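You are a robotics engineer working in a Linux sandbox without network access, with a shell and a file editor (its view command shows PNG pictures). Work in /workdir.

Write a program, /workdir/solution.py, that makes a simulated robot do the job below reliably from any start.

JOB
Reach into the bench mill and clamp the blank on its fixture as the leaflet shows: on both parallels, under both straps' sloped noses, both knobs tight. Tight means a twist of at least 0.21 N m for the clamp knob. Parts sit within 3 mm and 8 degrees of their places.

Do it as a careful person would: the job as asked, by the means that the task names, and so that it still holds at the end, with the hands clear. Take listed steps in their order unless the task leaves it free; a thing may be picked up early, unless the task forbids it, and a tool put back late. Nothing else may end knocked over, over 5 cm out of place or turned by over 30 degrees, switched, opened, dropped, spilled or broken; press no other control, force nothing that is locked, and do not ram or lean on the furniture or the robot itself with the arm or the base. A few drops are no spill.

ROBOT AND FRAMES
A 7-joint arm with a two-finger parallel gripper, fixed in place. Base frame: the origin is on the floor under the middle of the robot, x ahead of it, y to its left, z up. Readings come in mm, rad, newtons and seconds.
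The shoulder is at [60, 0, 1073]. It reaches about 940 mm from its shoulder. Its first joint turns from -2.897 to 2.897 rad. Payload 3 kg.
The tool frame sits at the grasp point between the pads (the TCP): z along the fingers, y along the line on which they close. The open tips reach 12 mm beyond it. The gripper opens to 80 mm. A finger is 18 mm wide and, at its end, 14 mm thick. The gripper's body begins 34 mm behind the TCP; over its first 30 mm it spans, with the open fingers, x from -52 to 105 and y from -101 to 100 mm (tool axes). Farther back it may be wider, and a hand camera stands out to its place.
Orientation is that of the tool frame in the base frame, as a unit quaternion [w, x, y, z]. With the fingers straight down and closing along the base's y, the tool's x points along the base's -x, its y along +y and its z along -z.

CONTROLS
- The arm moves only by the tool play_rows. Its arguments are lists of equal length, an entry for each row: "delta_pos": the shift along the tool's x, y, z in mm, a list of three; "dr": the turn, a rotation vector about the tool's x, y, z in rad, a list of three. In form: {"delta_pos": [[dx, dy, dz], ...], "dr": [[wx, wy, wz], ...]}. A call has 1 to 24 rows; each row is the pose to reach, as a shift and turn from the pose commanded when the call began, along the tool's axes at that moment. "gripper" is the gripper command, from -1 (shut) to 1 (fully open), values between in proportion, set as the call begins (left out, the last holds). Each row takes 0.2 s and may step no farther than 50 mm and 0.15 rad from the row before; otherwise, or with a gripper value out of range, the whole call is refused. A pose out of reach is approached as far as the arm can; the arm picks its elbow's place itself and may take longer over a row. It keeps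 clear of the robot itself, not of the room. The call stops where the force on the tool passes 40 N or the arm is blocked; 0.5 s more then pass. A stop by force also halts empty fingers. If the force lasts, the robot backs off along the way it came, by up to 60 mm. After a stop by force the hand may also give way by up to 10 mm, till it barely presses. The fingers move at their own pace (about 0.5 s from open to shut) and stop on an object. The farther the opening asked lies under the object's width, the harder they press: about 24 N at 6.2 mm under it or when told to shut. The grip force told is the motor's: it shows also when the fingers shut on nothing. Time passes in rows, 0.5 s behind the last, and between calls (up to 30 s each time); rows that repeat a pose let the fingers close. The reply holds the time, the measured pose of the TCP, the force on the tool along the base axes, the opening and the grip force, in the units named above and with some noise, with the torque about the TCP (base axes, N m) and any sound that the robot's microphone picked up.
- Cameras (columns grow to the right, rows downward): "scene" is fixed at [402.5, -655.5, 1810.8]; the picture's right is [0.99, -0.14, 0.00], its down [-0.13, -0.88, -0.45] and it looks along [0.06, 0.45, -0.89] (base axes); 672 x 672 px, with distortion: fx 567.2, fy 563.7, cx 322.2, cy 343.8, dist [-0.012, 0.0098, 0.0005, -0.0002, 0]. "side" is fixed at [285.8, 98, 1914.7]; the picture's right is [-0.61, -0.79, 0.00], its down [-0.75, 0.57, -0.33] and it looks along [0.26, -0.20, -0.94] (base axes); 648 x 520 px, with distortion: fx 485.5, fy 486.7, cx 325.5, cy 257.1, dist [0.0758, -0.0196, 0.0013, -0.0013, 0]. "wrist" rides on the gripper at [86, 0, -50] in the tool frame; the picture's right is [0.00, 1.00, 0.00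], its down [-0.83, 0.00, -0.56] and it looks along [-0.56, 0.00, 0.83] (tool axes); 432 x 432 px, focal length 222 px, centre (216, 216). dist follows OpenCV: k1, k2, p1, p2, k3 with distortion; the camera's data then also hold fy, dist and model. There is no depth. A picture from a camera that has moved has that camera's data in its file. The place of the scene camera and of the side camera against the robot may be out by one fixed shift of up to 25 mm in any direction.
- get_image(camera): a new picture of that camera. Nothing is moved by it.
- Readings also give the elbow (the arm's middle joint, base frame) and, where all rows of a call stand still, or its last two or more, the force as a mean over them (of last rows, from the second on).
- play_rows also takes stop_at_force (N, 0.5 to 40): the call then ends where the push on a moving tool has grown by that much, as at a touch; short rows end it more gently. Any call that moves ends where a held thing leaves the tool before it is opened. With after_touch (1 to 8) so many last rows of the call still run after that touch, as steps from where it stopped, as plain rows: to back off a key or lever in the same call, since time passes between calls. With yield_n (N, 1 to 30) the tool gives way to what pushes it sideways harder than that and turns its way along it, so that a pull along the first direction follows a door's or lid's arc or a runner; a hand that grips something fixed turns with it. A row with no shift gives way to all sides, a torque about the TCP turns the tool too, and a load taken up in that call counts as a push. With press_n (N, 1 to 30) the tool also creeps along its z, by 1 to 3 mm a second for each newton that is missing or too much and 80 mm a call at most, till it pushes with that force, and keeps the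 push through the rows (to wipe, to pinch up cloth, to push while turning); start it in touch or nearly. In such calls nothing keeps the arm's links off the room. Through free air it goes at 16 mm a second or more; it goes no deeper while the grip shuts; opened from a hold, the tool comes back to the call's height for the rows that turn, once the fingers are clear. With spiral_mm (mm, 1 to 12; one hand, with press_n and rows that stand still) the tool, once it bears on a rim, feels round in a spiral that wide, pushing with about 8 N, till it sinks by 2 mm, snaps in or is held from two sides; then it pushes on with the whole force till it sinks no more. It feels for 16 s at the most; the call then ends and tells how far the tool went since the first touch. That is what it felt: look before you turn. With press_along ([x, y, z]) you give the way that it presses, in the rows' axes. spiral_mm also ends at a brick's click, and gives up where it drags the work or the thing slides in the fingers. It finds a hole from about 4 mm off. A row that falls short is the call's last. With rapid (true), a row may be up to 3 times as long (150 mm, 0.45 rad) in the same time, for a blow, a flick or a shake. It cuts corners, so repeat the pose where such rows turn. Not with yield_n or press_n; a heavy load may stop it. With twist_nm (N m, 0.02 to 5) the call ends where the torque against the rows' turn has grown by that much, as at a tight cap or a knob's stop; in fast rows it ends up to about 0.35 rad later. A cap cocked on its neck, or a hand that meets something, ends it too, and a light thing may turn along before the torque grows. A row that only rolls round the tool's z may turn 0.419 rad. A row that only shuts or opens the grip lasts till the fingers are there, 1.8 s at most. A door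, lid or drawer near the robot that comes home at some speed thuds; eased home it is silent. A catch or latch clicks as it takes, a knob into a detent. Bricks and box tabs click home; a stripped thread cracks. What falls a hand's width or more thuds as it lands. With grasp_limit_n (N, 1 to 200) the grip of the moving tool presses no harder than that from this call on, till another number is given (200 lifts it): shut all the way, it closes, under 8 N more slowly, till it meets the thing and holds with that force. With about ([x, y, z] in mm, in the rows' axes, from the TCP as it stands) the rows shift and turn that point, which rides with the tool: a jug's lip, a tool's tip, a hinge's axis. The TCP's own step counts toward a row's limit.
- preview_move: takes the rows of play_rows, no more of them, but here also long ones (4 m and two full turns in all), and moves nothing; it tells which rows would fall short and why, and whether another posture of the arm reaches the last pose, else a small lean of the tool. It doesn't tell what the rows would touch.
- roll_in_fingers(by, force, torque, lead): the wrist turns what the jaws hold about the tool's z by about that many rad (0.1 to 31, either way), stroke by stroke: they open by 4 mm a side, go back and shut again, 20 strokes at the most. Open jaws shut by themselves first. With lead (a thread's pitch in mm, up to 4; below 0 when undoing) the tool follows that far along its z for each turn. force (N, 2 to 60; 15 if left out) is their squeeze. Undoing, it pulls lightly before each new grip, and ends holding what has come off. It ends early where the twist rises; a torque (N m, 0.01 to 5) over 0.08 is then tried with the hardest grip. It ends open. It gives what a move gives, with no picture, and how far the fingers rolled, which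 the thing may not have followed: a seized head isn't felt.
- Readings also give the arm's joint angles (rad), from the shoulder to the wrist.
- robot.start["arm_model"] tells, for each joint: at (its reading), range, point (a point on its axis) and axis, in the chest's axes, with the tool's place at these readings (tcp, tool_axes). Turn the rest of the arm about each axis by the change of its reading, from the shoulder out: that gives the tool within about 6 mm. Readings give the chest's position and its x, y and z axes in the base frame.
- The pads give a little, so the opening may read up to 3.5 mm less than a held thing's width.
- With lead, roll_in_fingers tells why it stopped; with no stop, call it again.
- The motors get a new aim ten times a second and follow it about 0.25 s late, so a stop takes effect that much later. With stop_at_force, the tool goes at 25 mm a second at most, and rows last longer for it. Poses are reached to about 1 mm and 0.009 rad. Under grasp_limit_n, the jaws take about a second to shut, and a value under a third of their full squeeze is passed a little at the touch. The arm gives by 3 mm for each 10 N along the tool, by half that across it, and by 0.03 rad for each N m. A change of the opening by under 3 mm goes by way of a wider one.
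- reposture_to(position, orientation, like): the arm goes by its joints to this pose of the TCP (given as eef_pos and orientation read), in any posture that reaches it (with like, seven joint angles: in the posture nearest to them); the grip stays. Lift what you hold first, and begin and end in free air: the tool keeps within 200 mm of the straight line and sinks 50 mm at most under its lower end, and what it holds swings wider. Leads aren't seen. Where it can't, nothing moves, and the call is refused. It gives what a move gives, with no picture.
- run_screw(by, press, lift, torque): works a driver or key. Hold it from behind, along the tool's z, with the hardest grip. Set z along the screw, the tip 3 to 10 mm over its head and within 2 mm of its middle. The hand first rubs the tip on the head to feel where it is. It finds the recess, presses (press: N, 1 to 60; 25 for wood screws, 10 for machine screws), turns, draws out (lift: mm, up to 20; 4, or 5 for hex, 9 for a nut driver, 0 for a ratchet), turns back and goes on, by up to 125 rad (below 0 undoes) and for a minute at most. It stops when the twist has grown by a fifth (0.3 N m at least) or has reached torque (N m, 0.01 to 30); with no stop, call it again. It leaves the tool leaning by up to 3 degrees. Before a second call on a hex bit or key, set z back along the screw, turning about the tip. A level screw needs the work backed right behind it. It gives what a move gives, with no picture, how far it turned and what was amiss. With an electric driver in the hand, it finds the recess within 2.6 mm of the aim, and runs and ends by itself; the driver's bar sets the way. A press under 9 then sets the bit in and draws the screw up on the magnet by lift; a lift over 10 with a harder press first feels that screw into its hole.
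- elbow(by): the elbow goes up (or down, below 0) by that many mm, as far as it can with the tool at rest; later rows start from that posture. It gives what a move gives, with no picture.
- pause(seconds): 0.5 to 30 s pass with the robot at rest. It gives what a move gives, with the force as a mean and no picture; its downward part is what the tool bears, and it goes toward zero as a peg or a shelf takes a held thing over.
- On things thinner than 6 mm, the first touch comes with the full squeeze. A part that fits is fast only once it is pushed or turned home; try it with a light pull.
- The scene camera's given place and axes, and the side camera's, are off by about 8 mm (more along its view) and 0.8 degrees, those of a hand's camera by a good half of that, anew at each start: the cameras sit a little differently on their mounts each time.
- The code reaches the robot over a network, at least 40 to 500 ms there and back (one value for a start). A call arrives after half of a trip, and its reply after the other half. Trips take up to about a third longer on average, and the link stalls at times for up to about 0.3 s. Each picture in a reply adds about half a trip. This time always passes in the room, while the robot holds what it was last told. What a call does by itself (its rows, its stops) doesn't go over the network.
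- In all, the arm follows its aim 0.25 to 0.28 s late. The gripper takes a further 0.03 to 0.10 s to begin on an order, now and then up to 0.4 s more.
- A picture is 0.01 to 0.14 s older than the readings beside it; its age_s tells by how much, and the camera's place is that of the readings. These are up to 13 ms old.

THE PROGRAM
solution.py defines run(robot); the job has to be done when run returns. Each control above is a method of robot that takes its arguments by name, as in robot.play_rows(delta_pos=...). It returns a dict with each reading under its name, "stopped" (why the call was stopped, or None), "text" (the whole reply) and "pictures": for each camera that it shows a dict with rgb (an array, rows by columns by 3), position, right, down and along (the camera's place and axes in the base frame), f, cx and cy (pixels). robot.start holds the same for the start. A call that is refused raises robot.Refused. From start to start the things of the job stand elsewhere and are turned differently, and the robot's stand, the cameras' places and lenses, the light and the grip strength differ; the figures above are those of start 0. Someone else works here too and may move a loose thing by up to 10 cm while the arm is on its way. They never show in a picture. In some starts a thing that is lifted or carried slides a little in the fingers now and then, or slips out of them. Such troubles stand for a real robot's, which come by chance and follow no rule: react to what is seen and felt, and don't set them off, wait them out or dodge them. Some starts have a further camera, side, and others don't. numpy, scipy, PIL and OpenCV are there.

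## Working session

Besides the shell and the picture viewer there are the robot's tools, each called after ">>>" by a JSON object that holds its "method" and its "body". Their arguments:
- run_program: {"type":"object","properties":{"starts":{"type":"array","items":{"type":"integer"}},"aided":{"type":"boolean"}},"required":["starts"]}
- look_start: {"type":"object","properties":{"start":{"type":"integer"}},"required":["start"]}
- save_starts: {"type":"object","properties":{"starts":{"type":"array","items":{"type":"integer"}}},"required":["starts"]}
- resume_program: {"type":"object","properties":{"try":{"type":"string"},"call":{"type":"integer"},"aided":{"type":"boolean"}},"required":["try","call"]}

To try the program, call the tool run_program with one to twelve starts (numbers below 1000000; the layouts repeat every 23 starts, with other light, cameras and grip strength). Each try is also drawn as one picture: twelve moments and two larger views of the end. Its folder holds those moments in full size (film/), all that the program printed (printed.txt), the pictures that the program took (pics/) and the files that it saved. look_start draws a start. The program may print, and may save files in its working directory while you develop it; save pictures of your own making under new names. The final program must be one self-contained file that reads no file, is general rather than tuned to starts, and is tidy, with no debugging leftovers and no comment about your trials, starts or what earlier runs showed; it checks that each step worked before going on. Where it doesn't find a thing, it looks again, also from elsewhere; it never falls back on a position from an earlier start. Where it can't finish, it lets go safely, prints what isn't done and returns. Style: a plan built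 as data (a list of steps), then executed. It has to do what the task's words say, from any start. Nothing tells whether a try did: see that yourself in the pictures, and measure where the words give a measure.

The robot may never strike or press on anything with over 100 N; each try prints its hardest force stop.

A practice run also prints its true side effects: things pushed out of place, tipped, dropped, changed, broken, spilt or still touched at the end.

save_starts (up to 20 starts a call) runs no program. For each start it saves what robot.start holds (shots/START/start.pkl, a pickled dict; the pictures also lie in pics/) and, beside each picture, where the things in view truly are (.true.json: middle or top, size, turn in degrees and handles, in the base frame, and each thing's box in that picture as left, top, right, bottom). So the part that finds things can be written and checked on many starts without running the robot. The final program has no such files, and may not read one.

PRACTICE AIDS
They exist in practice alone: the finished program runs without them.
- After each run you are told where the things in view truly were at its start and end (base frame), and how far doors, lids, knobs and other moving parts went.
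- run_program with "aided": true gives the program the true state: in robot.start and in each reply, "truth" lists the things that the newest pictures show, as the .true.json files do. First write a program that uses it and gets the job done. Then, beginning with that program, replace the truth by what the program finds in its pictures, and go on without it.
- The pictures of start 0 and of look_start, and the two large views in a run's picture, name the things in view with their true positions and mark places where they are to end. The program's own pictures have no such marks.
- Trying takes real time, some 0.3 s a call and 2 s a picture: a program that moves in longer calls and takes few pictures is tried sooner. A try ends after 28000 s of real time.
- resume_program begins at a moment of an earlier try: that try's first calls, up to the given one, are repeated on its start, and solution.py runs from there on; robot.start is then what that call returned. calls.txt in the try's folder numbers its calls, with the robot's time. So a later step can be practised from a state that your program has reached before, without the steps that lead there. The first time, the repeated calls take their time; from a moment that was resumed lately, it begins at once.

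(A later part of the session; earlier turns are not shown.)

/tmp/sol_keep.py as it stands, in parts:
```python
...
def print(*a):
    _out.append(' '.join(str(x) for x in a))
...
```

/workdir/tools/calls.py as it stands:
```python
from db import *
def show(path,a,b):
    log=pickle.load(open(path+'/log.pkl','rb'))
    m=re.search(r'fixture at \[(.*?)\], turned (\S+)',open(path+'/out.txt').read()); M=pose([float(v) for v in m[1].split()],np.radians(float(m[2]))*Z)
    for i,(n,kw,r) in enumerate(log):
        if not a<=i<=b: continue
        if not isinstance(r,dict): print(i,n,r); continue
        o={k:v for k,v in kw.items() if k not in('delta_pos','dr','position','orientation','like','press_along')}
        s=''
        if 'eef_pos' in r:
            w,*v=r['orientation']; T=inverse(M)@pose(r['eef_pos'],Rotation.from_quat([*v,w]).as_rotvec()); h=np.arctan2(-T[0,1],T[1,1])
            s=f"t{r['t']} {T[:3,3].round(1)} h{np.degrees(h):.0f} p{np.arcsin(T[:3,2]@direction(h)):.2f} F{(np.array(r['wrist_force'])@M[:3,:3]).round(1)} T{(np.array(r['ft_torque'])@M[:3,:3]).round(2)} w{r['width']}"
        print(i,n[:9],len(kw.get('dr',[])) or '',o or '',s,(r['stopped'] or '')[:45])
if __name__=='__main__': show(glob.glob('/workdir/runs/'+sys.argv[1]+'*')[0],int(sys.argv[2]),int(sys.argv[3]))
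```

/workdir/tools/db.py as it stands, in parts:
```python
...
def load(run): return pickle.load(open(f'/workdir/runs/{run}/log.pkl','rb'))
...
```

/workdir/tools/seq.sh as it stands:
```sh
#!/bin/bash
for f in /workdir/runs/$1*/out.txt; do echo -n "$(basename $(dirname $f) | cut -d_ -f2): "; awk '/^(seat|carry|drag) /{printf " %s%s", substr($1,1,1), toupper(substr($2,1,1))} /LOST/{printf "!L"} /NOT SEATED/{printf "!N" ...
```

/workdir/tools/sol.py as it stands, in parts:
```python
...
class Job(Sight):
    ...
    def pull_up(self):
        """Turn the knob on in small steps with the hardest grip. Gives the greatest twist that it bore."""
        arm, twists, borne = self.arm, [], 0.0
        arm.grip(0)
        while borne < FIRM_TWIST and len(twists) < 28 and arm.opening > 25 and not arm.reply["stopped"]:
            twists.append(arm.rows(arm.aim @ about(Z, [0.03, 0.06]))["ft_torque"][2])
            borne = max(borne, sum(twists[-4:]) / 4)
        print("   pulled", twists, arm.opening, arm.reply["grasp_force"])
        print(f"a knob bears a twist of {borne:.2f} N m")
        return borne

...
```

```bash
cd /workdir; tools/seq.sh 029; for f in runs/029*/out.txt; do grep -A1 pulled $f | paste - - | sed -E 's/a knob bears a twist of/=>/; s/   pulled//; s/0\.//g; s/,//g' | sed "s/^/$(basename $(dirname $f)|cut -c10-) /"; done | cut -c1-170; grep -i -l crack runs/029*/out.txt
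```

```text
start100:  dP cP sP dP dP dP dP dP dP dP dP dP dP dP dP cP sP sB sS cS sS sK? cK sK!R+ cK dK sK+
start101:  sP~ dP sP sB sS? sS dS sS sK+ sK+
start102:  sP cP sP!L(r)!N sP sB sS sS~ sK+ sK+
start103:  sP dP sP~ dB sB~ sS~ dS sS~ sK+ cK sK+
start104:  dP sP dP dP cP!L cP cP sP~ dB sB!L sB!L sB cS sS dS sS sK+ cK sK+
start105:  sP cP sP~ sB sS~ sS sK? sK+ dK cK? cK sK+
start106:  cP sP dP cP sP~ dB sB sS~ cS sS~ cK sK+ cK sK!N(r)!N dK(r)!N dK(r)!N cK sK+
start107:  cP sP~ dP dP cP sP sB dS sS dS sS~ sK+ cK sK+
start53:  cP sP~ dP sP~ dB sB sS dS sS~ sK+ cK sK+
start64:  cP sP cP sP~ sB sS sS sK+ cK sK+
start98:  cP sP cP sP cB? sB sS cS sS sK+ sK+
start99:  cP sP!L sP!L sP!T!L sP~ dP cP!L sP dB sB sS dS sS sK+ cK cK sK+
100  [17 27 43 48 47] 38 38.4	=> 41 N m
100 --	 [45 41 45 46] 31.2 38.4
100 => 44 N m	
101  [4 47 44 34] 31.3 32.2	=> 41 N m
101 --	 [53 52 56] 31.1 32.0
101 => 40 N m	
102  [35 34 12 46 47 49] 31.3 38.0	=> 39 N m
102 --	 [45 42 37 44] 31.0 37.8
102 => 42 N m	
103  [39 42 27 52] 31.1 41.6	=> 40 N m
103 --	 [31 24 28 32 44 51] 31.0 41.8
103 => 39 N m	
104  [31 23 31 36 43 44] 38 45	=> 39 N m
104 --	 [31 35 25 32 57 54] 31.1 41.3
104 => 42 N m	
105  [3 21 29 38 48 32 42] 31.3 24	=> 40 N m
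105 --	 [33 26 17 36 45 4 39] 31.4 28
105 => 40 N m	
106  [34 41 4 45] 31.1 27.9	=> 40 N m
106 --	 [] 0 1.0
106 => 00 N m	--
106  [37 51 46 4] 31.1 28.2	=> 43 N m
107  [37 38 51 44] 31.2 42	=> 42 N m
107 --	 [45 49 3 53] 31.0 41
107 => 44 N m	
53  [32 37 39 39 45] 31.3 21.6	=> 40 N m
53 --	 [4 35 34 26 25 3 19 23 35 32 3 32 24 25 17 29 33 33 32 19 26 18 28 39 22 12 3 13] 31.2 21.1
53 => 34 N m	
64  [29 33 42 5] 37 44.4	=> 39 N m
64 --	 [22 39 38 5 43] 31.0 44.0
64 => 42 N m	
98  [28 25 54 49] 31.4 23.5	=> 39 N m
98 --	 [32 38 23 36 35 51 42] 31.5 24.1
98 => 41 N m	
99  [39 29 46 38] 31.1 41.4	=> 38 N m
99 --	 [34 35 21 5 52] 31.0 41.0
99 => 40 N m	
```

```bash
cd /workdir; grep -n -B8 -A3 REFUSED runs/029_start100/out.txt | cut -c1-250; grep -n -B12 -A42 'pulled \[\]' runs/029_start106/out.txt | grep -v alikes | cut -c1-170
```

```text
102-seat knob [ -55. -319.  -88.] [ 0. 62. 65.] 7 w 32.0 t 742.3
103-   not there
104-carry knob [-150. -336.  -87.] [ -80. -320.  -87.] 13 w 32.0 t 756.8
105-   refined [ 0.5 -0.2 -0. ] [-0.  -0.   4.8] 0.8
106-   gripped 31.3 38.5
107-   brought 31.3 [-0.   0.   0.1] [0. 0. 0.] 0.84
108-   lowered [-0.2 -0.4 -0.3] [-0.  -0.1  0. ] [0.3, 0.5, 0.5]
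109-seat knob [ -80. -320.  -87.] [ 0. 62. 65.] 7 w 32.0 t 790.2
110:   REFUSED reposture_to it found no way there; nothing moved
111-   refined [-0.6  0.2  0. ] [-0.  -0.  -6.9] 0.81
112-   gripped 31.1 38.7
113-   brought 31.1 [ 0.  -0.  -0.1] [-0.2 -0.2  0. ] 0.72
112-   gripped 31.1 28.1
113-   brought 31.1 [0.  0.7 0.8] [ 0. -0.  0.] 0.83
114-   lowered [ 0.2 -0.3  0.8] [-0.1 -0.1 -0.1] [0.7, 0.3, 0.7]
115-seat knob [  40. -401.  -88.] [  0. -62.  65.] 7 w 32.0 t 699.8
116-   refined [ 0.2 -0.5  0. ] [ 0.  -0.   3.1] 0.79
117-   gripped 31.3 27.6
118-   brought 31.3 [0.2 0.7 0. ] [ 0.1 -0.   0. ] 0.7
119-   lowered [ 0.2 -0.2  7.3] [ 0.   0.  -0.2] [-1.3, 1.4, -2.6]
120-   #350 roll_in_fingers  ['fingers rolled: 3.072', 'strokes: 2']
121-   rolled [  0.8 -64.   83.7] 48.6 [ 0.2  0.2 -0.2  2.2  0.1  0.7  0.7] [0.2, -0.7, -0.7] 739.3
122-   #353 roll_in_fingers the jaws are shut, and hold nothing ['fingers rolled: 0.0', 'strokes: 0']
123-   rolled [  0.5 -62.6  79.5] 0.0 [-0.1  0.2  0.2  2.2 -0.1  0.7 -2.2] [0.2, -0.5, 1.3] 746.9
124:   pulled [] 0.0 1.0
125-a knob bears a twist of 0.00 N m
127-   seen [-2.9 -3.7  9.2] [-179.3    0.3   -2. ] 0.23
128-   NOT SEATED [  1.7 -66.4  74.2] [-155.   -89.1   -1.2]
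129-   rough [  38.5 -139.4    2.3] [137.3 -57.1  56.9]
131-   seen [-1.7  0.3  9.7] [-178.5   -5.9  -17.8] 0.66
132-   NOT SEATED [  42.  -144.2   -5.6] [-15.4 -32.7 -47.3]
133-drag knob [  42. -144.   -6.] [  61. -151.   -6.] 162 w 0.0 t 810.6
134-   refined [ 0. -0. -0.] [-0.  0.  0.] 0.66
135-   touched [-0.9  0.1 -1.7] [-0.1 -0.  -0.1]
136-   dragged [18.7 -6.8 -7. ] [-0.9, -0.8, -0.2]
137-   rough [  50.3 -131.2    4.6] [ 72.6 123.1 -84.3]
139-   seen [ 0.1  0.8 11. ] [178.5   4.4   0.4] 0.72
140-   NOT SEATED [  48.  -140.4   -1. ] [-20.1  69.8 103.6]
141-drag knob [  48. -140.   -1.] [   8. -140.   -1.] 90 w 0.0 t 892.9
142-   refined [-0.  0.  0.] [ 0. -0.  0.] 0.72
143-   touched [0.4 0.6 0.2] [-0.2  0.  -0.1]
144-   dragged [-40.1   0.1  -5.4] [-0.1, -0.4, 1.7]
145-   rough [  30.9 -129.7    4.1] [  40.6 -138.4   91. ]
147-   seen [-0.9  0.4 10.7] [174.6  29.2   6.1] 0.75
148-   NOT SEATED [  32.7 -138.8   -1.1] [   4.8  -85.5 -142.9]
149-carry knob [  33. -139.   -1.] [ -80. -320.  -87.] 25 w 32.0 t 968.3
150-   refined [-0. -0.  0.] [ 0. -0.  0.] 0.75
151-   gripped 30.9 28.6
152-   brought 30.9 [-0.   0.   0.1] [-0.  0. -0.] 0.64
153-   lowered [ 0.2 -0.  -0.7] [-0.1 -0.1  0.1] [0.3, 0.2, 1.0]
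154-seat knob [ -80. -321.  -87.] [  0. -62.  65.] 7 w 32.0 t 1005.8
155-   refined [ 0.3 -0.3  0. ] [0.  0.  4.7] 0.74
156-   gripped 31.3 27.7
157-   brought 31.3 [ 0. -0. -0.] [ 0.  0. -0.] 0.82
158-   lowered [-0.1 -0.2  8. ] [-0.   0.2  0.1] [-0.1, -0.5, 1.0]
159-   #517 roll_in_fingers  ['fingers rolled: 3.054', 'strokes: 2']
160-   rolled [ -0.5 -61.6  78.8] 48.6 [ 0.3  0.3 -0.2  2.2  0.1  0.7  0.7] [0.4, -0.8, -0.3] 1045.0
161-   #520 roll_in_fingers  ['fingers rolled: 2.95', 'strokes: 2']
162-   rolled [ -0.6 -61.4  78.3] 48.6 [ 0.2  0.2 -0.2  2.2  0.1  0.7  0.7] [-0.5, 0.5, -0.1] 1057.6
163-   #523 roll_in_fingers  ['fingers rolled: 2.95', 'strokes: 2']
164-   rolled [ -0.3 -61.6  78.2] 48.5 [ 0.2  0.3 -0.1  2.2  0.   0.7  0.7] [0.5, -0.6, -0.6] 1070.5
165-   #526 roll_in_fingers  ['fingers rolled: 2.95', 'strokes: 2']
166-   rolled [ -1.2 -61.   77.2] 48.5 [ 0.2  0.3 -0.1  2.2  0.   0.7  0.7] [-0.2, 0.2, 0.2] 1083.3
```

```bash
cd /workdir; cp solution.py /tmp/sol_keep.py; sed -n 345,354p runs/029_start106/calls.txt; cd tools; python3 calls.py 029_start106 343 356 | cut -c1-220; python3 - <<'E'
from db import *
log=load('029_start106')
for i in (349,350): print(log[i][1] if i==350 else '', log[i][2]['text'][:900].split('truth')[0])
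E
cd ..; for f in runs/02[0179]*/out.txt; do grep -A2 -E 'lowered \[.* [5-9]\.[0-9]\] ' $f | grep -A2 -B0 lowered | tr '\n' ' ' | sed -E 's/--/\n/g' | grep rolled; echo; done | sed -E 's/ +#[0-9]+ roll_in_fingers +//; s/\] \[[^]]*\] \[([^]]*)\]\[/] F \1 [/' | grep . | awk '{print}' | sed -E "s/'fingers rolled: //; s/'//g; s/ 4[0-9]\.[0-9] \[.*//" | tail -50 | cut -c1-150
```

```text
345 727.6 s play_rows
346 727.8 s get_image
347 729.0 s play_rows
348 730.2 s play_rows
349 731.4 s play_rows
350 739.3 s roll_in_fingers
351 742.5 s play_rows
352 743.6 s play_rows
353 746.9 s roll_in_fingers
354 748.2 s play_rows
343 play_rows 11  t724.5 [-105.7 -129.6  158.7] h127 p0.00 F[ 0.4 -0.3 -0.3] T[ 0.03 -0.03  0.  ] w31.3 
344 reposture   t725.8 [-105.2 -130.1  159.5] h127 p0.00 F[ 0.1 -0.9 -0.1] T[ 0.08 -0.02 -0.03] w31.3 
345 play_rows 6  t727.6 [  0.2 -63.   99.1] h135 p-0.00 F[-0.1  0.2 -0.7] T[0.05 0.01 0.03] w31.3 
346 get_image  {'camera': 'wrist'}  
347 play_rows 2  t729.0 [  0.5 -63.2  91. ] h135 p-0.00 F[ 0.9  0.2 -0.3] T[-0.03  0.02 -0.04] w31.3 
348 play_rows 3 {'stop_at_force': 4.0} t730.2 [  0.9 -63.1  81.7] h135 p-0.00 F[0.  0.4 0.1] T[-0.02 -0.02  0.  ] w31.3 
349 play_rows 10 {'stop_at_force': 4.0} t731.4 [  0.6 -62.4  79.8] h135 p-0.00 F[-1.3  1.4 -2.6] T[-0.02 -0.05  0.07] w31.3 stopped in row 3: the force on the tool chang
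350 roll_in_f  {'by': np.float64(3.067), 'force': 20, 'torque': 0.3, 'lead': 1.25} t739.3 [  0.7 -64.   83.7] h-41 p0.01 F[ 0.2 -0.7 -0.7] T[0.01 0.05 0.  ] w48.6 
351 play_rows 13  t742.5 [  0.3 -63.7  84.8] h128 p-0.01 F[-0.2 -0.1  0.7] T[-0.04  0.01 -0.01] w48.6 
352 play_rows 2  t743.6 [  0.3 -62.6  79.5] h130 p-0.00 F[ 0.5  0.5 -0.2] T[-0.   -0.04  0.  ] w48.6 
353 roll_in_f  {'by': np.float64(2.9619999999999997), 'force': 20, 'torque': 0.3, 'lead': 1.25} t746.9 [  0.4 -62.6  79.5] h130 p-0.00 F[ 0.2 -0.5  1.3] T[-0.   -0.02  0.01] w0.0 the jaws are shut, and hold nothing
354 play_rows 3 {'gripper': -1.0} t748.2 [  0.4 -62.7  79.5] h130 p-0.00 F[-0.6 -0.4  0.4] T[-0.02  0.01  0.01] w0.0 
355 play_rows 3 {'gripper': 0.1499999999999999} t749.6 [  0.4 -62.6  79.5] h130 p-0.00 F[-0.8  0.1  0.3] T[ 0.02 -0.    0.01] w45.8 
356 play_rows 4  t751.1 [  1.2 -62.5 149.8] h130 p-0.00 F[-1.1 -0.9 -0.3] T[-0.01  0.   -0.04] w45.8 
 t: 731.4
eef_pos: [620.8, 37.5, 920.2]
orientation: [0.001, 0.923, -0.384, 0.002]
wrist_force: [-1.3, 1.4, -2.6]
ft_torque: [-0.02, -0.05, 0.07]
width: 31.3
grasp_force: 28.0
joint angles: [0.01, 0.246, 0.058, 2.169, -0.024, 0.724, -2.267]
elbow: [218.3, 8.5, 1359.0]
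joints allow a turn about the tool's z of: [5.061, -1.396]
chest position: [0.0, 0.0, 1072.9]
chest axes: [[1.0, 0.0, 0.0], [0.0, 1.0, 0.0], [0.0, 0.0, 1.0]]
stopped in row 3: the force on the tool changed by as much as was asked; the commanded pose now lies on the row's line, as far along as the tool got
{'by': np.float64(3.067), 'force': 20, 'torque': 0.3, 'lead': 1.25} t: 739.3
eef_pos: [620.9, 35.9, 924.1]
orientation: [0.003, 0.349, 0.937, -0.002]
wrist_force: [0.2, -0.7, -0.7]
mean force: [0.05, 0.18, 0.0]
ft_torque: [0.01, 0.05, 0.0]
width: 48.6
grasp_force: 0.0
joint angles: [0.248, 0.243, -0.185, 2.169, 0.058, 0.731, 0.738]
elbow: [213.9, 23.9, 1358.6]
chest position: [0.0, 0.0, 1072.9]
chest axes: [[1.0, 0.0, 0.0], [0.0, 1.0, 0.0], [0.0, 0.0, 1.0]]
fingers rolled: 3.072
strokes: 2
    lowered [ 0.2 -0.   6.7] F -0.1, 0.2, 0.6 [2.915, strokes: 2]    rolled [  1.1 -62.6  77.3]
   lowered [ 0.2 -1.1  7.7] F 0.6, -1.0, 0.1 [3.089, strokes: 2]    rolled [-1.1 62.  82.8]
    lowered [ 0.  -0.2  7.1] F 0.1, -0.2, -0.5 [2.897, strokes: 2]    rolled [-0.8 62.1 78.2]
    lowered [-0.  -0.2  7.3] F 0.0, 0.1, 0.1 [3.089, strokes: 2]    rolled [ -0.1 -62.4  77.9]
    lowered [-0.  -0.1  7.5] F 0.0, -1.2, -0.1 [2.88, strokes: 2]    rolled [-0.4 62.5 78.9]
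    lowered [0.2 0.  7.4] F -0.1, 0.6, -0.4 [3.054, strokes: 2]    rolled [  0.3 -62.   78.8]
    lowered [-0.9  0.5  6.7] F 0.5, -0.6, 0.5 [3.019, strokes: 2]    rolled [ 0.6 62.  82. ]
    lowered [-0.1  0.2  7.5] F 0.6, 0.2, 0.5 [3.072, strokes: 2]    rolled [  0.2 -62.1  74.8]
   lowered [-0.2  0.2  7.4] F 0.5, -0.2, 1.0 [3.019, strokes: 2]    rolled [-0.8 61.3 82.4]
   lowered [ 0.2 -0.3  7.4] F -0.4, -0.2, -0.5 [3.054, strokes: 2]    rolled [ 0.2 62.6 78.7]
    lowered [-0.  -0.6  7.7] F -0.2, 0.7, 0.1 [2.915, strokes: 2]    rolled [  0.1 -61.9  78.2]
    lowered [ 0.2 -0.1  7.2] F 0.7, -0.1, -0.3 [2.985, strokes: 2]    rolled [ 0.1 62.  78.2]
    lowered [ 0.3 -0.3  7.2] F 1.2, -1.7, 0.0 [2.862, strokes: 2]    rolled [  0.2 -61.9  78.1]
    lowered [-0.2 -0.3  6.9] F 0.6, 0.6, 0.4 [3.107, strokes: 2]    rolled [  1.  -61.8  77.9]
   lowered [ 0.4 -0.2  8.6] F -0.7, -0.1, -0.1 [2.862, strokes: 2]    rolled [-1.  62.  83.4]
    lowered [0.  0.3 7.1] F -0.6, -0.2, -0.2 [3.037, strokes: 2]    rolled [  0.2 -61.9  81.3]
    lowered [-0.3 -0.   7.2] F -0.1, 0.3, -0.5 [2.915, strokes: 2]    rolled [ 0.5 61.8 75.5]
    lowered [-0.6 -0.5  7.2] F -0.1, 0.0, -0.2 [2.932, strokes: 2]    rolled [  0.3 -62.1  78.2]
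   lowered [-0.  -0.5  7.3] F 0.2, 0.0, 0.1 [2.897, strokes: 2]    rolled [-0.1 62.2 77.3]
    lowered [0.4 0.4 6.9] F 0.7, 3.1, -1.6 [3.107, strokes: 2]    rolled [  1. -63.  80.]
   lowered [-0.2 -0.9  7.5] F 2.3, -1.9, -1.2 [3.072, strokes: 2]    rolled [-0.9 62.6 79. ]
    lowered [0.3 0.9 6.3] F -0.6, -0.3, 0.0 [3.107, strokes: 2]    rolled [ -1.7 -61.2  78. ]
   lowered [ 0.4 -0.1  7.9] F 0.6, 1.2, 0.5 [2.862, strokes: 2]    rolled [-1.4 61.9 78.4]
    lowered [-0.2 -0.7  7.5] F 0.9, -0.5, 0.1 [2.967, strokes: 2]    rolled [  1.2 -62.2  77.6]
   lowered [ 0.7 -0.4  7.2] F -0.2, 0.6, -0.4 [2.88, strokes: 2]    rolled [ 0.4 62.3 80. ]
    lowered [0.5 0.7 8.2] F -0.2, -0.1, 1.4 [3.089, strokes: 2]    rolled [  0.4 -62.7  79.4]
   lowered [-0.1 -0.   7.2] F -0.1, -0.5, -0.6 [3.037, strokes: 2]    rolled [  0.  -62.1  78.3]
   lowered [-0.4  0.1  8.2] F 0.5, -0.2, 0.0 [3.089, strokes: 2]    rolled [-0.9 63.1 82.9]
    lowered [0.3 0.3 7.5] F -1.5, 1.4, 1.3 [3.107, strokes: 2]    rolled [  0.1 -62.6  77.4]
   lowered [0.4 0.1 7.1] F -0.2, 0.6, -0.2 [2.88, strokes: 2]    rolled [-0.1 62.  77.4]
    lowered [-0.1  0.2  6.8] F 1.0, -0.4, 0.3 [3.124, strokes: 2]    rolled [  0.4 -62.1  82.2]
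   lowered [-0.2  0.2  7.1] F -0.4, 1.2, 0.0 [2.985, strokes: 2]    rolled [-0.2 61.9 78.1]
    lowered [ 0.2 -0.1  7.1] F 0.8, 0.4, -0.1 [2.897, strokes: 2]    rolled [  0.2 -61.8  73.6]
    lowered [-0.2 -0.4  7.4] F 0.7, 0.6, -0.3 [3.037, strokes: 2]    rolled [-0.4 61.6 74.9]
    lowered [-0.4  0.3  7.4] F -4.7, -2.9, 1.5 [2.897, strokes: 2]    rolled [  0.7 -62.6  82.5]
   lowered [-0.3 -0.3  7.1] F 0.5, -0.3, -0.5 [2.95, strokes: 2]    rolled [-0.6 62.5 75.6]
    lowered [0.5 0.3 7.1] F 0.2, 0.2, -0.9 [2.862, strokes: 2]    rolled [ 0.7 61.9 81.9]
    lowered [0.4 0.3 6.9] F -2.8, 2.2, -0.2 [2.932, strokes: 2]    rolled [  0.3 -62.4  77.8]
    lowered [-0.   0.4  6.8] F 0.3, 0.2, -0.3 [3.089, strokes: 2]    rolled [ 0.4 62.5 81.9]
    lowered [0.  0.  7.3] F -0.4, -0.1, -0.5 [3.019, strokes: 2]    rolled [-0.3 62.7 78.5]
    lowered [-0.4 -0.   6.8] F -0.4, 0.2, 0.3 [3.107, strokes: 2]    rolled [ -0.9 -61.8  77.6]
    lowered [0.2 0.  7.1] F 0.3, -0.8, -0.8 [2.95, strokes: 2]    rolled [-0.1 62.3 77.4]
    lowered [ 0.2 -0.2  7.3] F -1.3, 1.4, -2.6 [3.072, strokes: 2]    rolled [  0.8 -64.   83.7]
    lowered [1.1 0.1 7.4] F -0.2, -0.4, 0.3 [2.88, strokes: 2]    rolled [ 0.7 60.1 80.7]
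    lowered [-0.2  0.2  7.7] F 0.3, -0.5, 0.8 [2.845, strokes: 2]    rolled [-1.1 62.4 78.5]
    lowered [0.1 0.2 7.7] F 0.4, 0.1, 0.5 [3.054, strokes: 2]    rolled [  1.1 -62.   78.3]
    lowered [-0.3  0.2  6.8] F 0.2, 1.3, 1.0 [2.88, strokes: 2]    rolled [-0.3 61.3 83.2]
    lowered [ 0.3 -0.1  7.4] F 0.9, 0.0, 0.3 [2.88, strokes: 2]    rolled [ -0.3 -61.5  82.3]
   lowered [0.4 0.4 7.2] F -1.0, 0.6, 0.8 [2.862, strokes: 2]    rolled [  0.1 -62.5  82. ]
    lowered [-0.4  0.4  6.7] F 0.5, 1.7, 0.0 [3.107, strokes: 2]    rolled [-0.8 61.8 78.8]
```

```bash
cd /workdir; ls; wc -l src/*.py; cat src/i_job.py
```

```text
pics
runs
shots
solution.py
src
start0
tools
view
   153 src/a_head.py
   131 src/b_camera.py
   168 src/c_mill.py
   272 src/d_parts.py
   207 src/e_arm.py
    97 src/e_fallen.py
   330 src/f_plan.py
   146 src/g_cell.py
   185 src/h_sight.py
   261 src/i_job.py
  1950 total
# ------------------------------------------------------------------------------------ handling the parts

ENGAGEMENT = {PARALLEL: (40, 7), BLANK: (25, 10), STRAP: (32, 20), KNOB: (18, 6)}
SEATED = 2.5
MOVES_PER_SEAT = 15
DRAG_FORCE = 8.0
THREAD_PITCH = 1.25
TIGHT_TWIST, SNUG_TWIST, FIRM_TWIST = 0.24, 0.3, 0.38
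STROKE_FROM, STROKE_TO, MOST_STROKES = -2.2, 0.8, 20


def describe(frame):
    return f"{frame[:3, 3].round(1)} {np.degrees(turn_of(frame)).round(1)}"


class Job(Sight):
    """Takes the parts from the bench to their seats."""

    def __init__(self, robot):
        super().__init__(robot)
        self.held, self.tried, self.taken_places = np.eye(4), [], []

    def go(self, tool, pace=25.0):
        if not self.arm.line(self.mill @ tool, pace):
            raise Trouble(f"the arm was stopped ({self.arm.reply['stopped']})")

    def next_move(self, kind):
        """The best move that the arm can get to and that has not come to nothing twice."""
        for move in self.moves(self.lying(kind), self.free_seats(kind), self.loose + self.seated + self.taken_places):
            repeats = sum(np.all(np.less(apart(move.tool, tool), (4, 0.1))) for tool in self.tried)
            if repeats < 2 and self.route(self.mill @ move.away(move.tool), opening=move.grasp.openings):
                self.tried.append(move.tool)
                return move
        return None

    def approach(self, move):
        """Hover over the part and look at it. Tells whether the move still fits."""
        self.arm.grip(move.grasp.openings)
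        self.travel(self.mill @ move.away(move.tool))
        part = self.find_again(move.part)
        if part is None:
            print("   not there")
            return False
        print("   refined", describe(inverse(move.part.frame) @ part.frame), round(part.share, 2))
        if move.way == "drag":
            move.goal = shifted(part.frame, move.goal[:3, 3] - move.part.centre)
        move.part = part
        return np.isfinite(self.tightness(move.tool[None], move.grasp.openings, self.others(part), move.away, move.slack + 1)[0])

    def hold(self, kind, held):
        """Note the held part's pose in the tool's frame."""
        self.held, self.load = held, apply(held, kind.points)

    def take(self, move):
        """Close the fingers on the part. Tells whether they hold it."""
        arm, part, grasp = self.arm, move.part, move.grasp
        self.go(move.away(move.tool, 35))
        if arm.feel(self.mill @ move.tool, 4):
            self.go(raised(self.hand, 1))
        if apart(self.hand, move.tool)[0] < 4.5:
            held = inverse(self.hand) @ part.frame
            held[1, 3] = inverse(grasp.holds)[1, 3]
            arm.grip(0)
            print("   gripped", arm.opening, arm.reply["grasp_force"])
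            if abs(arm.opening - grasp.widths + 1) < 3.5:
                self.loose.remove(part)
                self.hold(part.kind, held)
                arm.held_width, self.t0 = arm.opening, arm.reply["t"]
                return True
            arm.grip(grasp.openings)
        self.tried.append(move.tool)
        self.go(move.away(move.tool))
        self.look_again(part)
        return False

    def bring(self, kind, goal, height):
        """Carry the held part to a height above its goal, and see there how it sits in the fingers."""
        self.travel(self.mill @ raised(goal @ inverse(self.held), height))
        held, share = fit_held(self.arm.look(), kind, self.held)
        print("   brought", self.arm.opening, describe(inverse(self.held) @ held), round(share, 2))
        self.hold(kind, held)

    def height_over(self, goal):
        return (self.hand @ self.held - goal)[2, 3]

    def lower(self, goal, approach, engagement, beyond):
        """Lower the held part toward its goal, up to a touch."""
        arm, tool = self.arm, goal @ inverse(self.held)
        self.go(raised(tool, approach), 15)
        if not arm.feel(self.mill @ raised(tool, engagement + 3), 5):
            arm.feel(self.mill @ raised(tool, -beyond), 1.5)
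        print("   lowered", describe(inverse(goal) @ self.hand @ self.held), arm.reply["wrist_force"])

    def let_go(self, opening):
        self.load = np.empty((0, 3))
        self.arm.grip(min(opening, 80))

    def put_down(self, move, goal):
        part = Part(move.part.kind, goal)
        self.bring(part.kind, goal, 45)
        self.lower(goal, 18, 0, 16)
        if goal is move.goal and self.height_over(goal) > 9:
            self.taken_places.append(part)
            self.go(raised(self.hand, 30), 12)
            raise Trouble("something lies where it was to go")
        self.let_go(move.grasp.openings)
        self.loose.append(part)
        self.go(way_out(part)(self.hand))
        self.look_again(part)

    def carry(self, move):
        if self.take(move):
            self.go(move.away(self.hand), 12)
            self.put_down(move, move.goal)

    def drag(self, move):
        arm, part, tool = self.arm, move.part, move.tool
        self.go(move.away(tool, 20))
        self.go(raised(tool, 6))
        if arm.feel(self.mill @ raised(tool, part.centre[2] - part.top), 1.5, 2):
            print("   touched", describe(inverse(tool) @ self.hand))
            shift = self.mill[:3, :3] @ (move.goal[:3, 3] - part.centre)
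            count = int(np.linalg.norm(shift) / 6) + 2
            start = self.hand
            for rows in np.array_split(np.arange(count), count // 12 + 1):
                path = [shifted(arm.aim, shift * step / count) for step in np.r_[0, 0, rows - rows[0] + 1, len(rows)]]
                if arm.press(path, DRAG_FORCE)["stopped"] or (start - self.hand)[2, 3] > 13:
                    break
                print("   dragged", (self.hand - start)[:3, 3].round(1), arm.reply["wrist_force"])
            part.frame, part.range = shifted(part.frame, (self.hand - start)[:3, 3] * (1, 1, 0)), np.inf
        self.go(raised(self.hand, 8))
        self.go(move.away(self.hand, HOVER - 8))
        self.look_again(part)

    def insert(self, kind, seat):
        """Lower the held part into its seat, feeling for the way in."""
        approach, engagement = ENGAGEMENT[kind]
        for _ in range(3):
            self.bring(kind, seat, approach + 8)
            self.lower(seat, approach, engagement, 4)
            if kind is not KNOB and self.height_over(seat) > SEATED:
                self.arm.press([self.arm.aim] * 3, 10, spiral_mm=3)
                print("   spiral", describe(inverse(seat) @ self.hand @ self.held), self.arm.reply["wrist_force"])
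            if self.height_over(seat) < (engagement + 5 if kind is KNOB else SEATED):
                return
            self.go(raised(self.hand, approach + 8 - self.height_over(seat)), 12)
        raise Trouble(f"the {kind.name} does not go in")

    def wound_back(self, tool):
        """The tool's pose, rolled to where the last joint has room for a stroke."""
        return tool @ about(Z, STROKE_FROM - self.chain.solve(self.mill @ tool)[0][0, 6])

    def run_down(self):
        """Run the knob in the fingers down its stud, stroke by stroke, until its twist rises."""
        arm, start, rolled = self.arm, self.wound_back(self.hand), 0.0
        arm.held_width, self.load = 0.0, np.empty((0, 3))
        for _ in range(MOST_STROKES):
            stroke = max(STROKE_TO - arm.joints[6], 0.1)
            reply = arm.note(arm.robot.roll_in_fingers(by=stroke, force=20, torque=SNUG_TWIST, lead=THREAD_PITCH))
            arm.aim, rolled = arm.tool, rolled + stroke
            print("   rolled", self.hand[:3, 3].round(1), arm.opening, arm.joints.round(1), reply["wrist_force"], reply["t"])
            if reply["stopped"]:
                return
            arm.roll(STROKE_FROM - arm.joints[6])
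            self.go(raised(start, -THREAD_PITCH * rolled / (2 * np.pi)))

    def pull_up(self):
        """Turn the knob on in small steps with the hardest grip. Gives the greatest twist that it bore."""
        arm, twists, borne = self.arm, [], 0.0
        arm.grip(0)
        while borne < FIRM_TWIST and len(twists) < 28 and arm.opening > 25 and not arm.reply["stopped"]:
            twists.append(arm.rows(arm.aim @ about(Z, [0.03, 0.06]))["ft_torque"][2])
            borne = max(borne, sum(twists[-4:]) / 4)
        print("   pulled", twists, arm.opening, arm.reply["grasp_force"])
        print(f"a knob bears a twist of {borne:.2f} N m")
        return borne

    def seat(self, move):
        part = Part(move.part.kind, move.goal)
        if not self.take(move):
            return
        if not on_stud(move.part, move.goal):
            self.go(move.away(self.hand), 12)
            if part.kind is KNOB:
                part.frame = part.twin_nearest(self.wound_back(move.goal @ inverse(self.held)) @ self.held)
            self.insert(part.kind, part.frame)
        if part.kind is KNOB:
            self.run_down()
        fast = part.kind is not KNOB or self.pull_up() > TIGHT_TWIST
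        self.let_go(move.grasp.openings if part.kind is KNOB else move.grasp.widths + 2 * LETTING_GO)
        self.go(raised(self.hand))
        self.inspect(part, [self.arm.look()], may_be_seated=fast)

    def attempt(self, move):
        """Make a move; where it is stopped with the part in the fingers, put that back."""
        try:
            if self.approach(move):
                getattr(self, move.way)(move)
        except Trouble as trouble:
            print(f"a move with a {move.part.kind.name} was given up: {trouble}")
            if len(self.load):
                self.put_down(move, move.part.frame)

    def install(self, kind):
        """Put the parts of a kind in their seats."""
        second_looks = 2
        for _ in range(MOVES_PER_SEAT * len(SEATS[kind])):
            if self.missing(kind):
                self.search(kind)
            if not self.free_seats(kind):
                return
            move = self.next_move(kind)
            if move is None and not second_looks:
                raise Trouble(f"no {kind.name} can be reached" if self.lying(kind) else f"a {kind.name} is not to be found")
            if move is None:
                self.loose, second_looks = [part for part in self.loose if part.kind is not kind], second_looks - 1
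                continue
            print(move.way, kind.name, move.part.centre.round(), move.goal[:3, 3].round(), round(move.cost), "w", move.grasp.widths, "t", self.arm.reply["t"])
            try:
                self.attempt(move)
            except Lost:
                print("   LOST", kind.name, "after", round(self.arm.reply["t"] - self.t0, 1), "at", self.hand[:3, 3].round())
                print(f"a {kind.name} slipped out of the fingers")
                self.let_go(move.grasp.openings)
                self.arm.line(self.mill @ raised(self.hand, np.clip(20 - self.hand[2, 3], 0, 20)))
                self.observe(self.arm.look())
        if self.free_seats(kind):
            raise Trouble(f"a {kind.name} could not be seated")

    def withdraw(self):
        """Set down what the fingers may still hold, and take the hand away from the fixture."""
        arm = self.arm
        if len(self.load):
            arm.held_width = 0.0
            arm.feel(shifted(arm.aim, (BENCH - self.hand[2, 3]) * Z), 5)
            self.let_go(arm.opening + 2 * LETTING_GO)
            arm.line(raised(arm.aim, 50))
        if self.first_views:
            self.travel(self.first_views[0].tool)


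PLAN = [("the fixture found", Job.find_fixture),
        ("the parts looked for", Job.survey),
        ("both parallels in their pockets", Job.install, PARALLEL),
        ("the blank on the parallels", Job.install, BLANK),
        ("both straps on their studs, noses on the blank", Job.install, STRAP),
        ("both knobs tight", Job.install, KNOB),
        ("the hand clear", Job.withdraw)]


def run(robot):
    job = Job(robot)
    for index, (name, action, *arguments) in enumerate(PLAN):
        try:
            action(job, *arguments)
        except (Trouble, robot.Refused) as trouble:
            with contextlib.suppress(Trouble, robot.Refused):
                job.withdraw()
            print(f"stopped: {trouble}; not done: {'; '.join(step[0] for step in PLAN[index:-1])}")
            return
        print(f"done: {name}")
```

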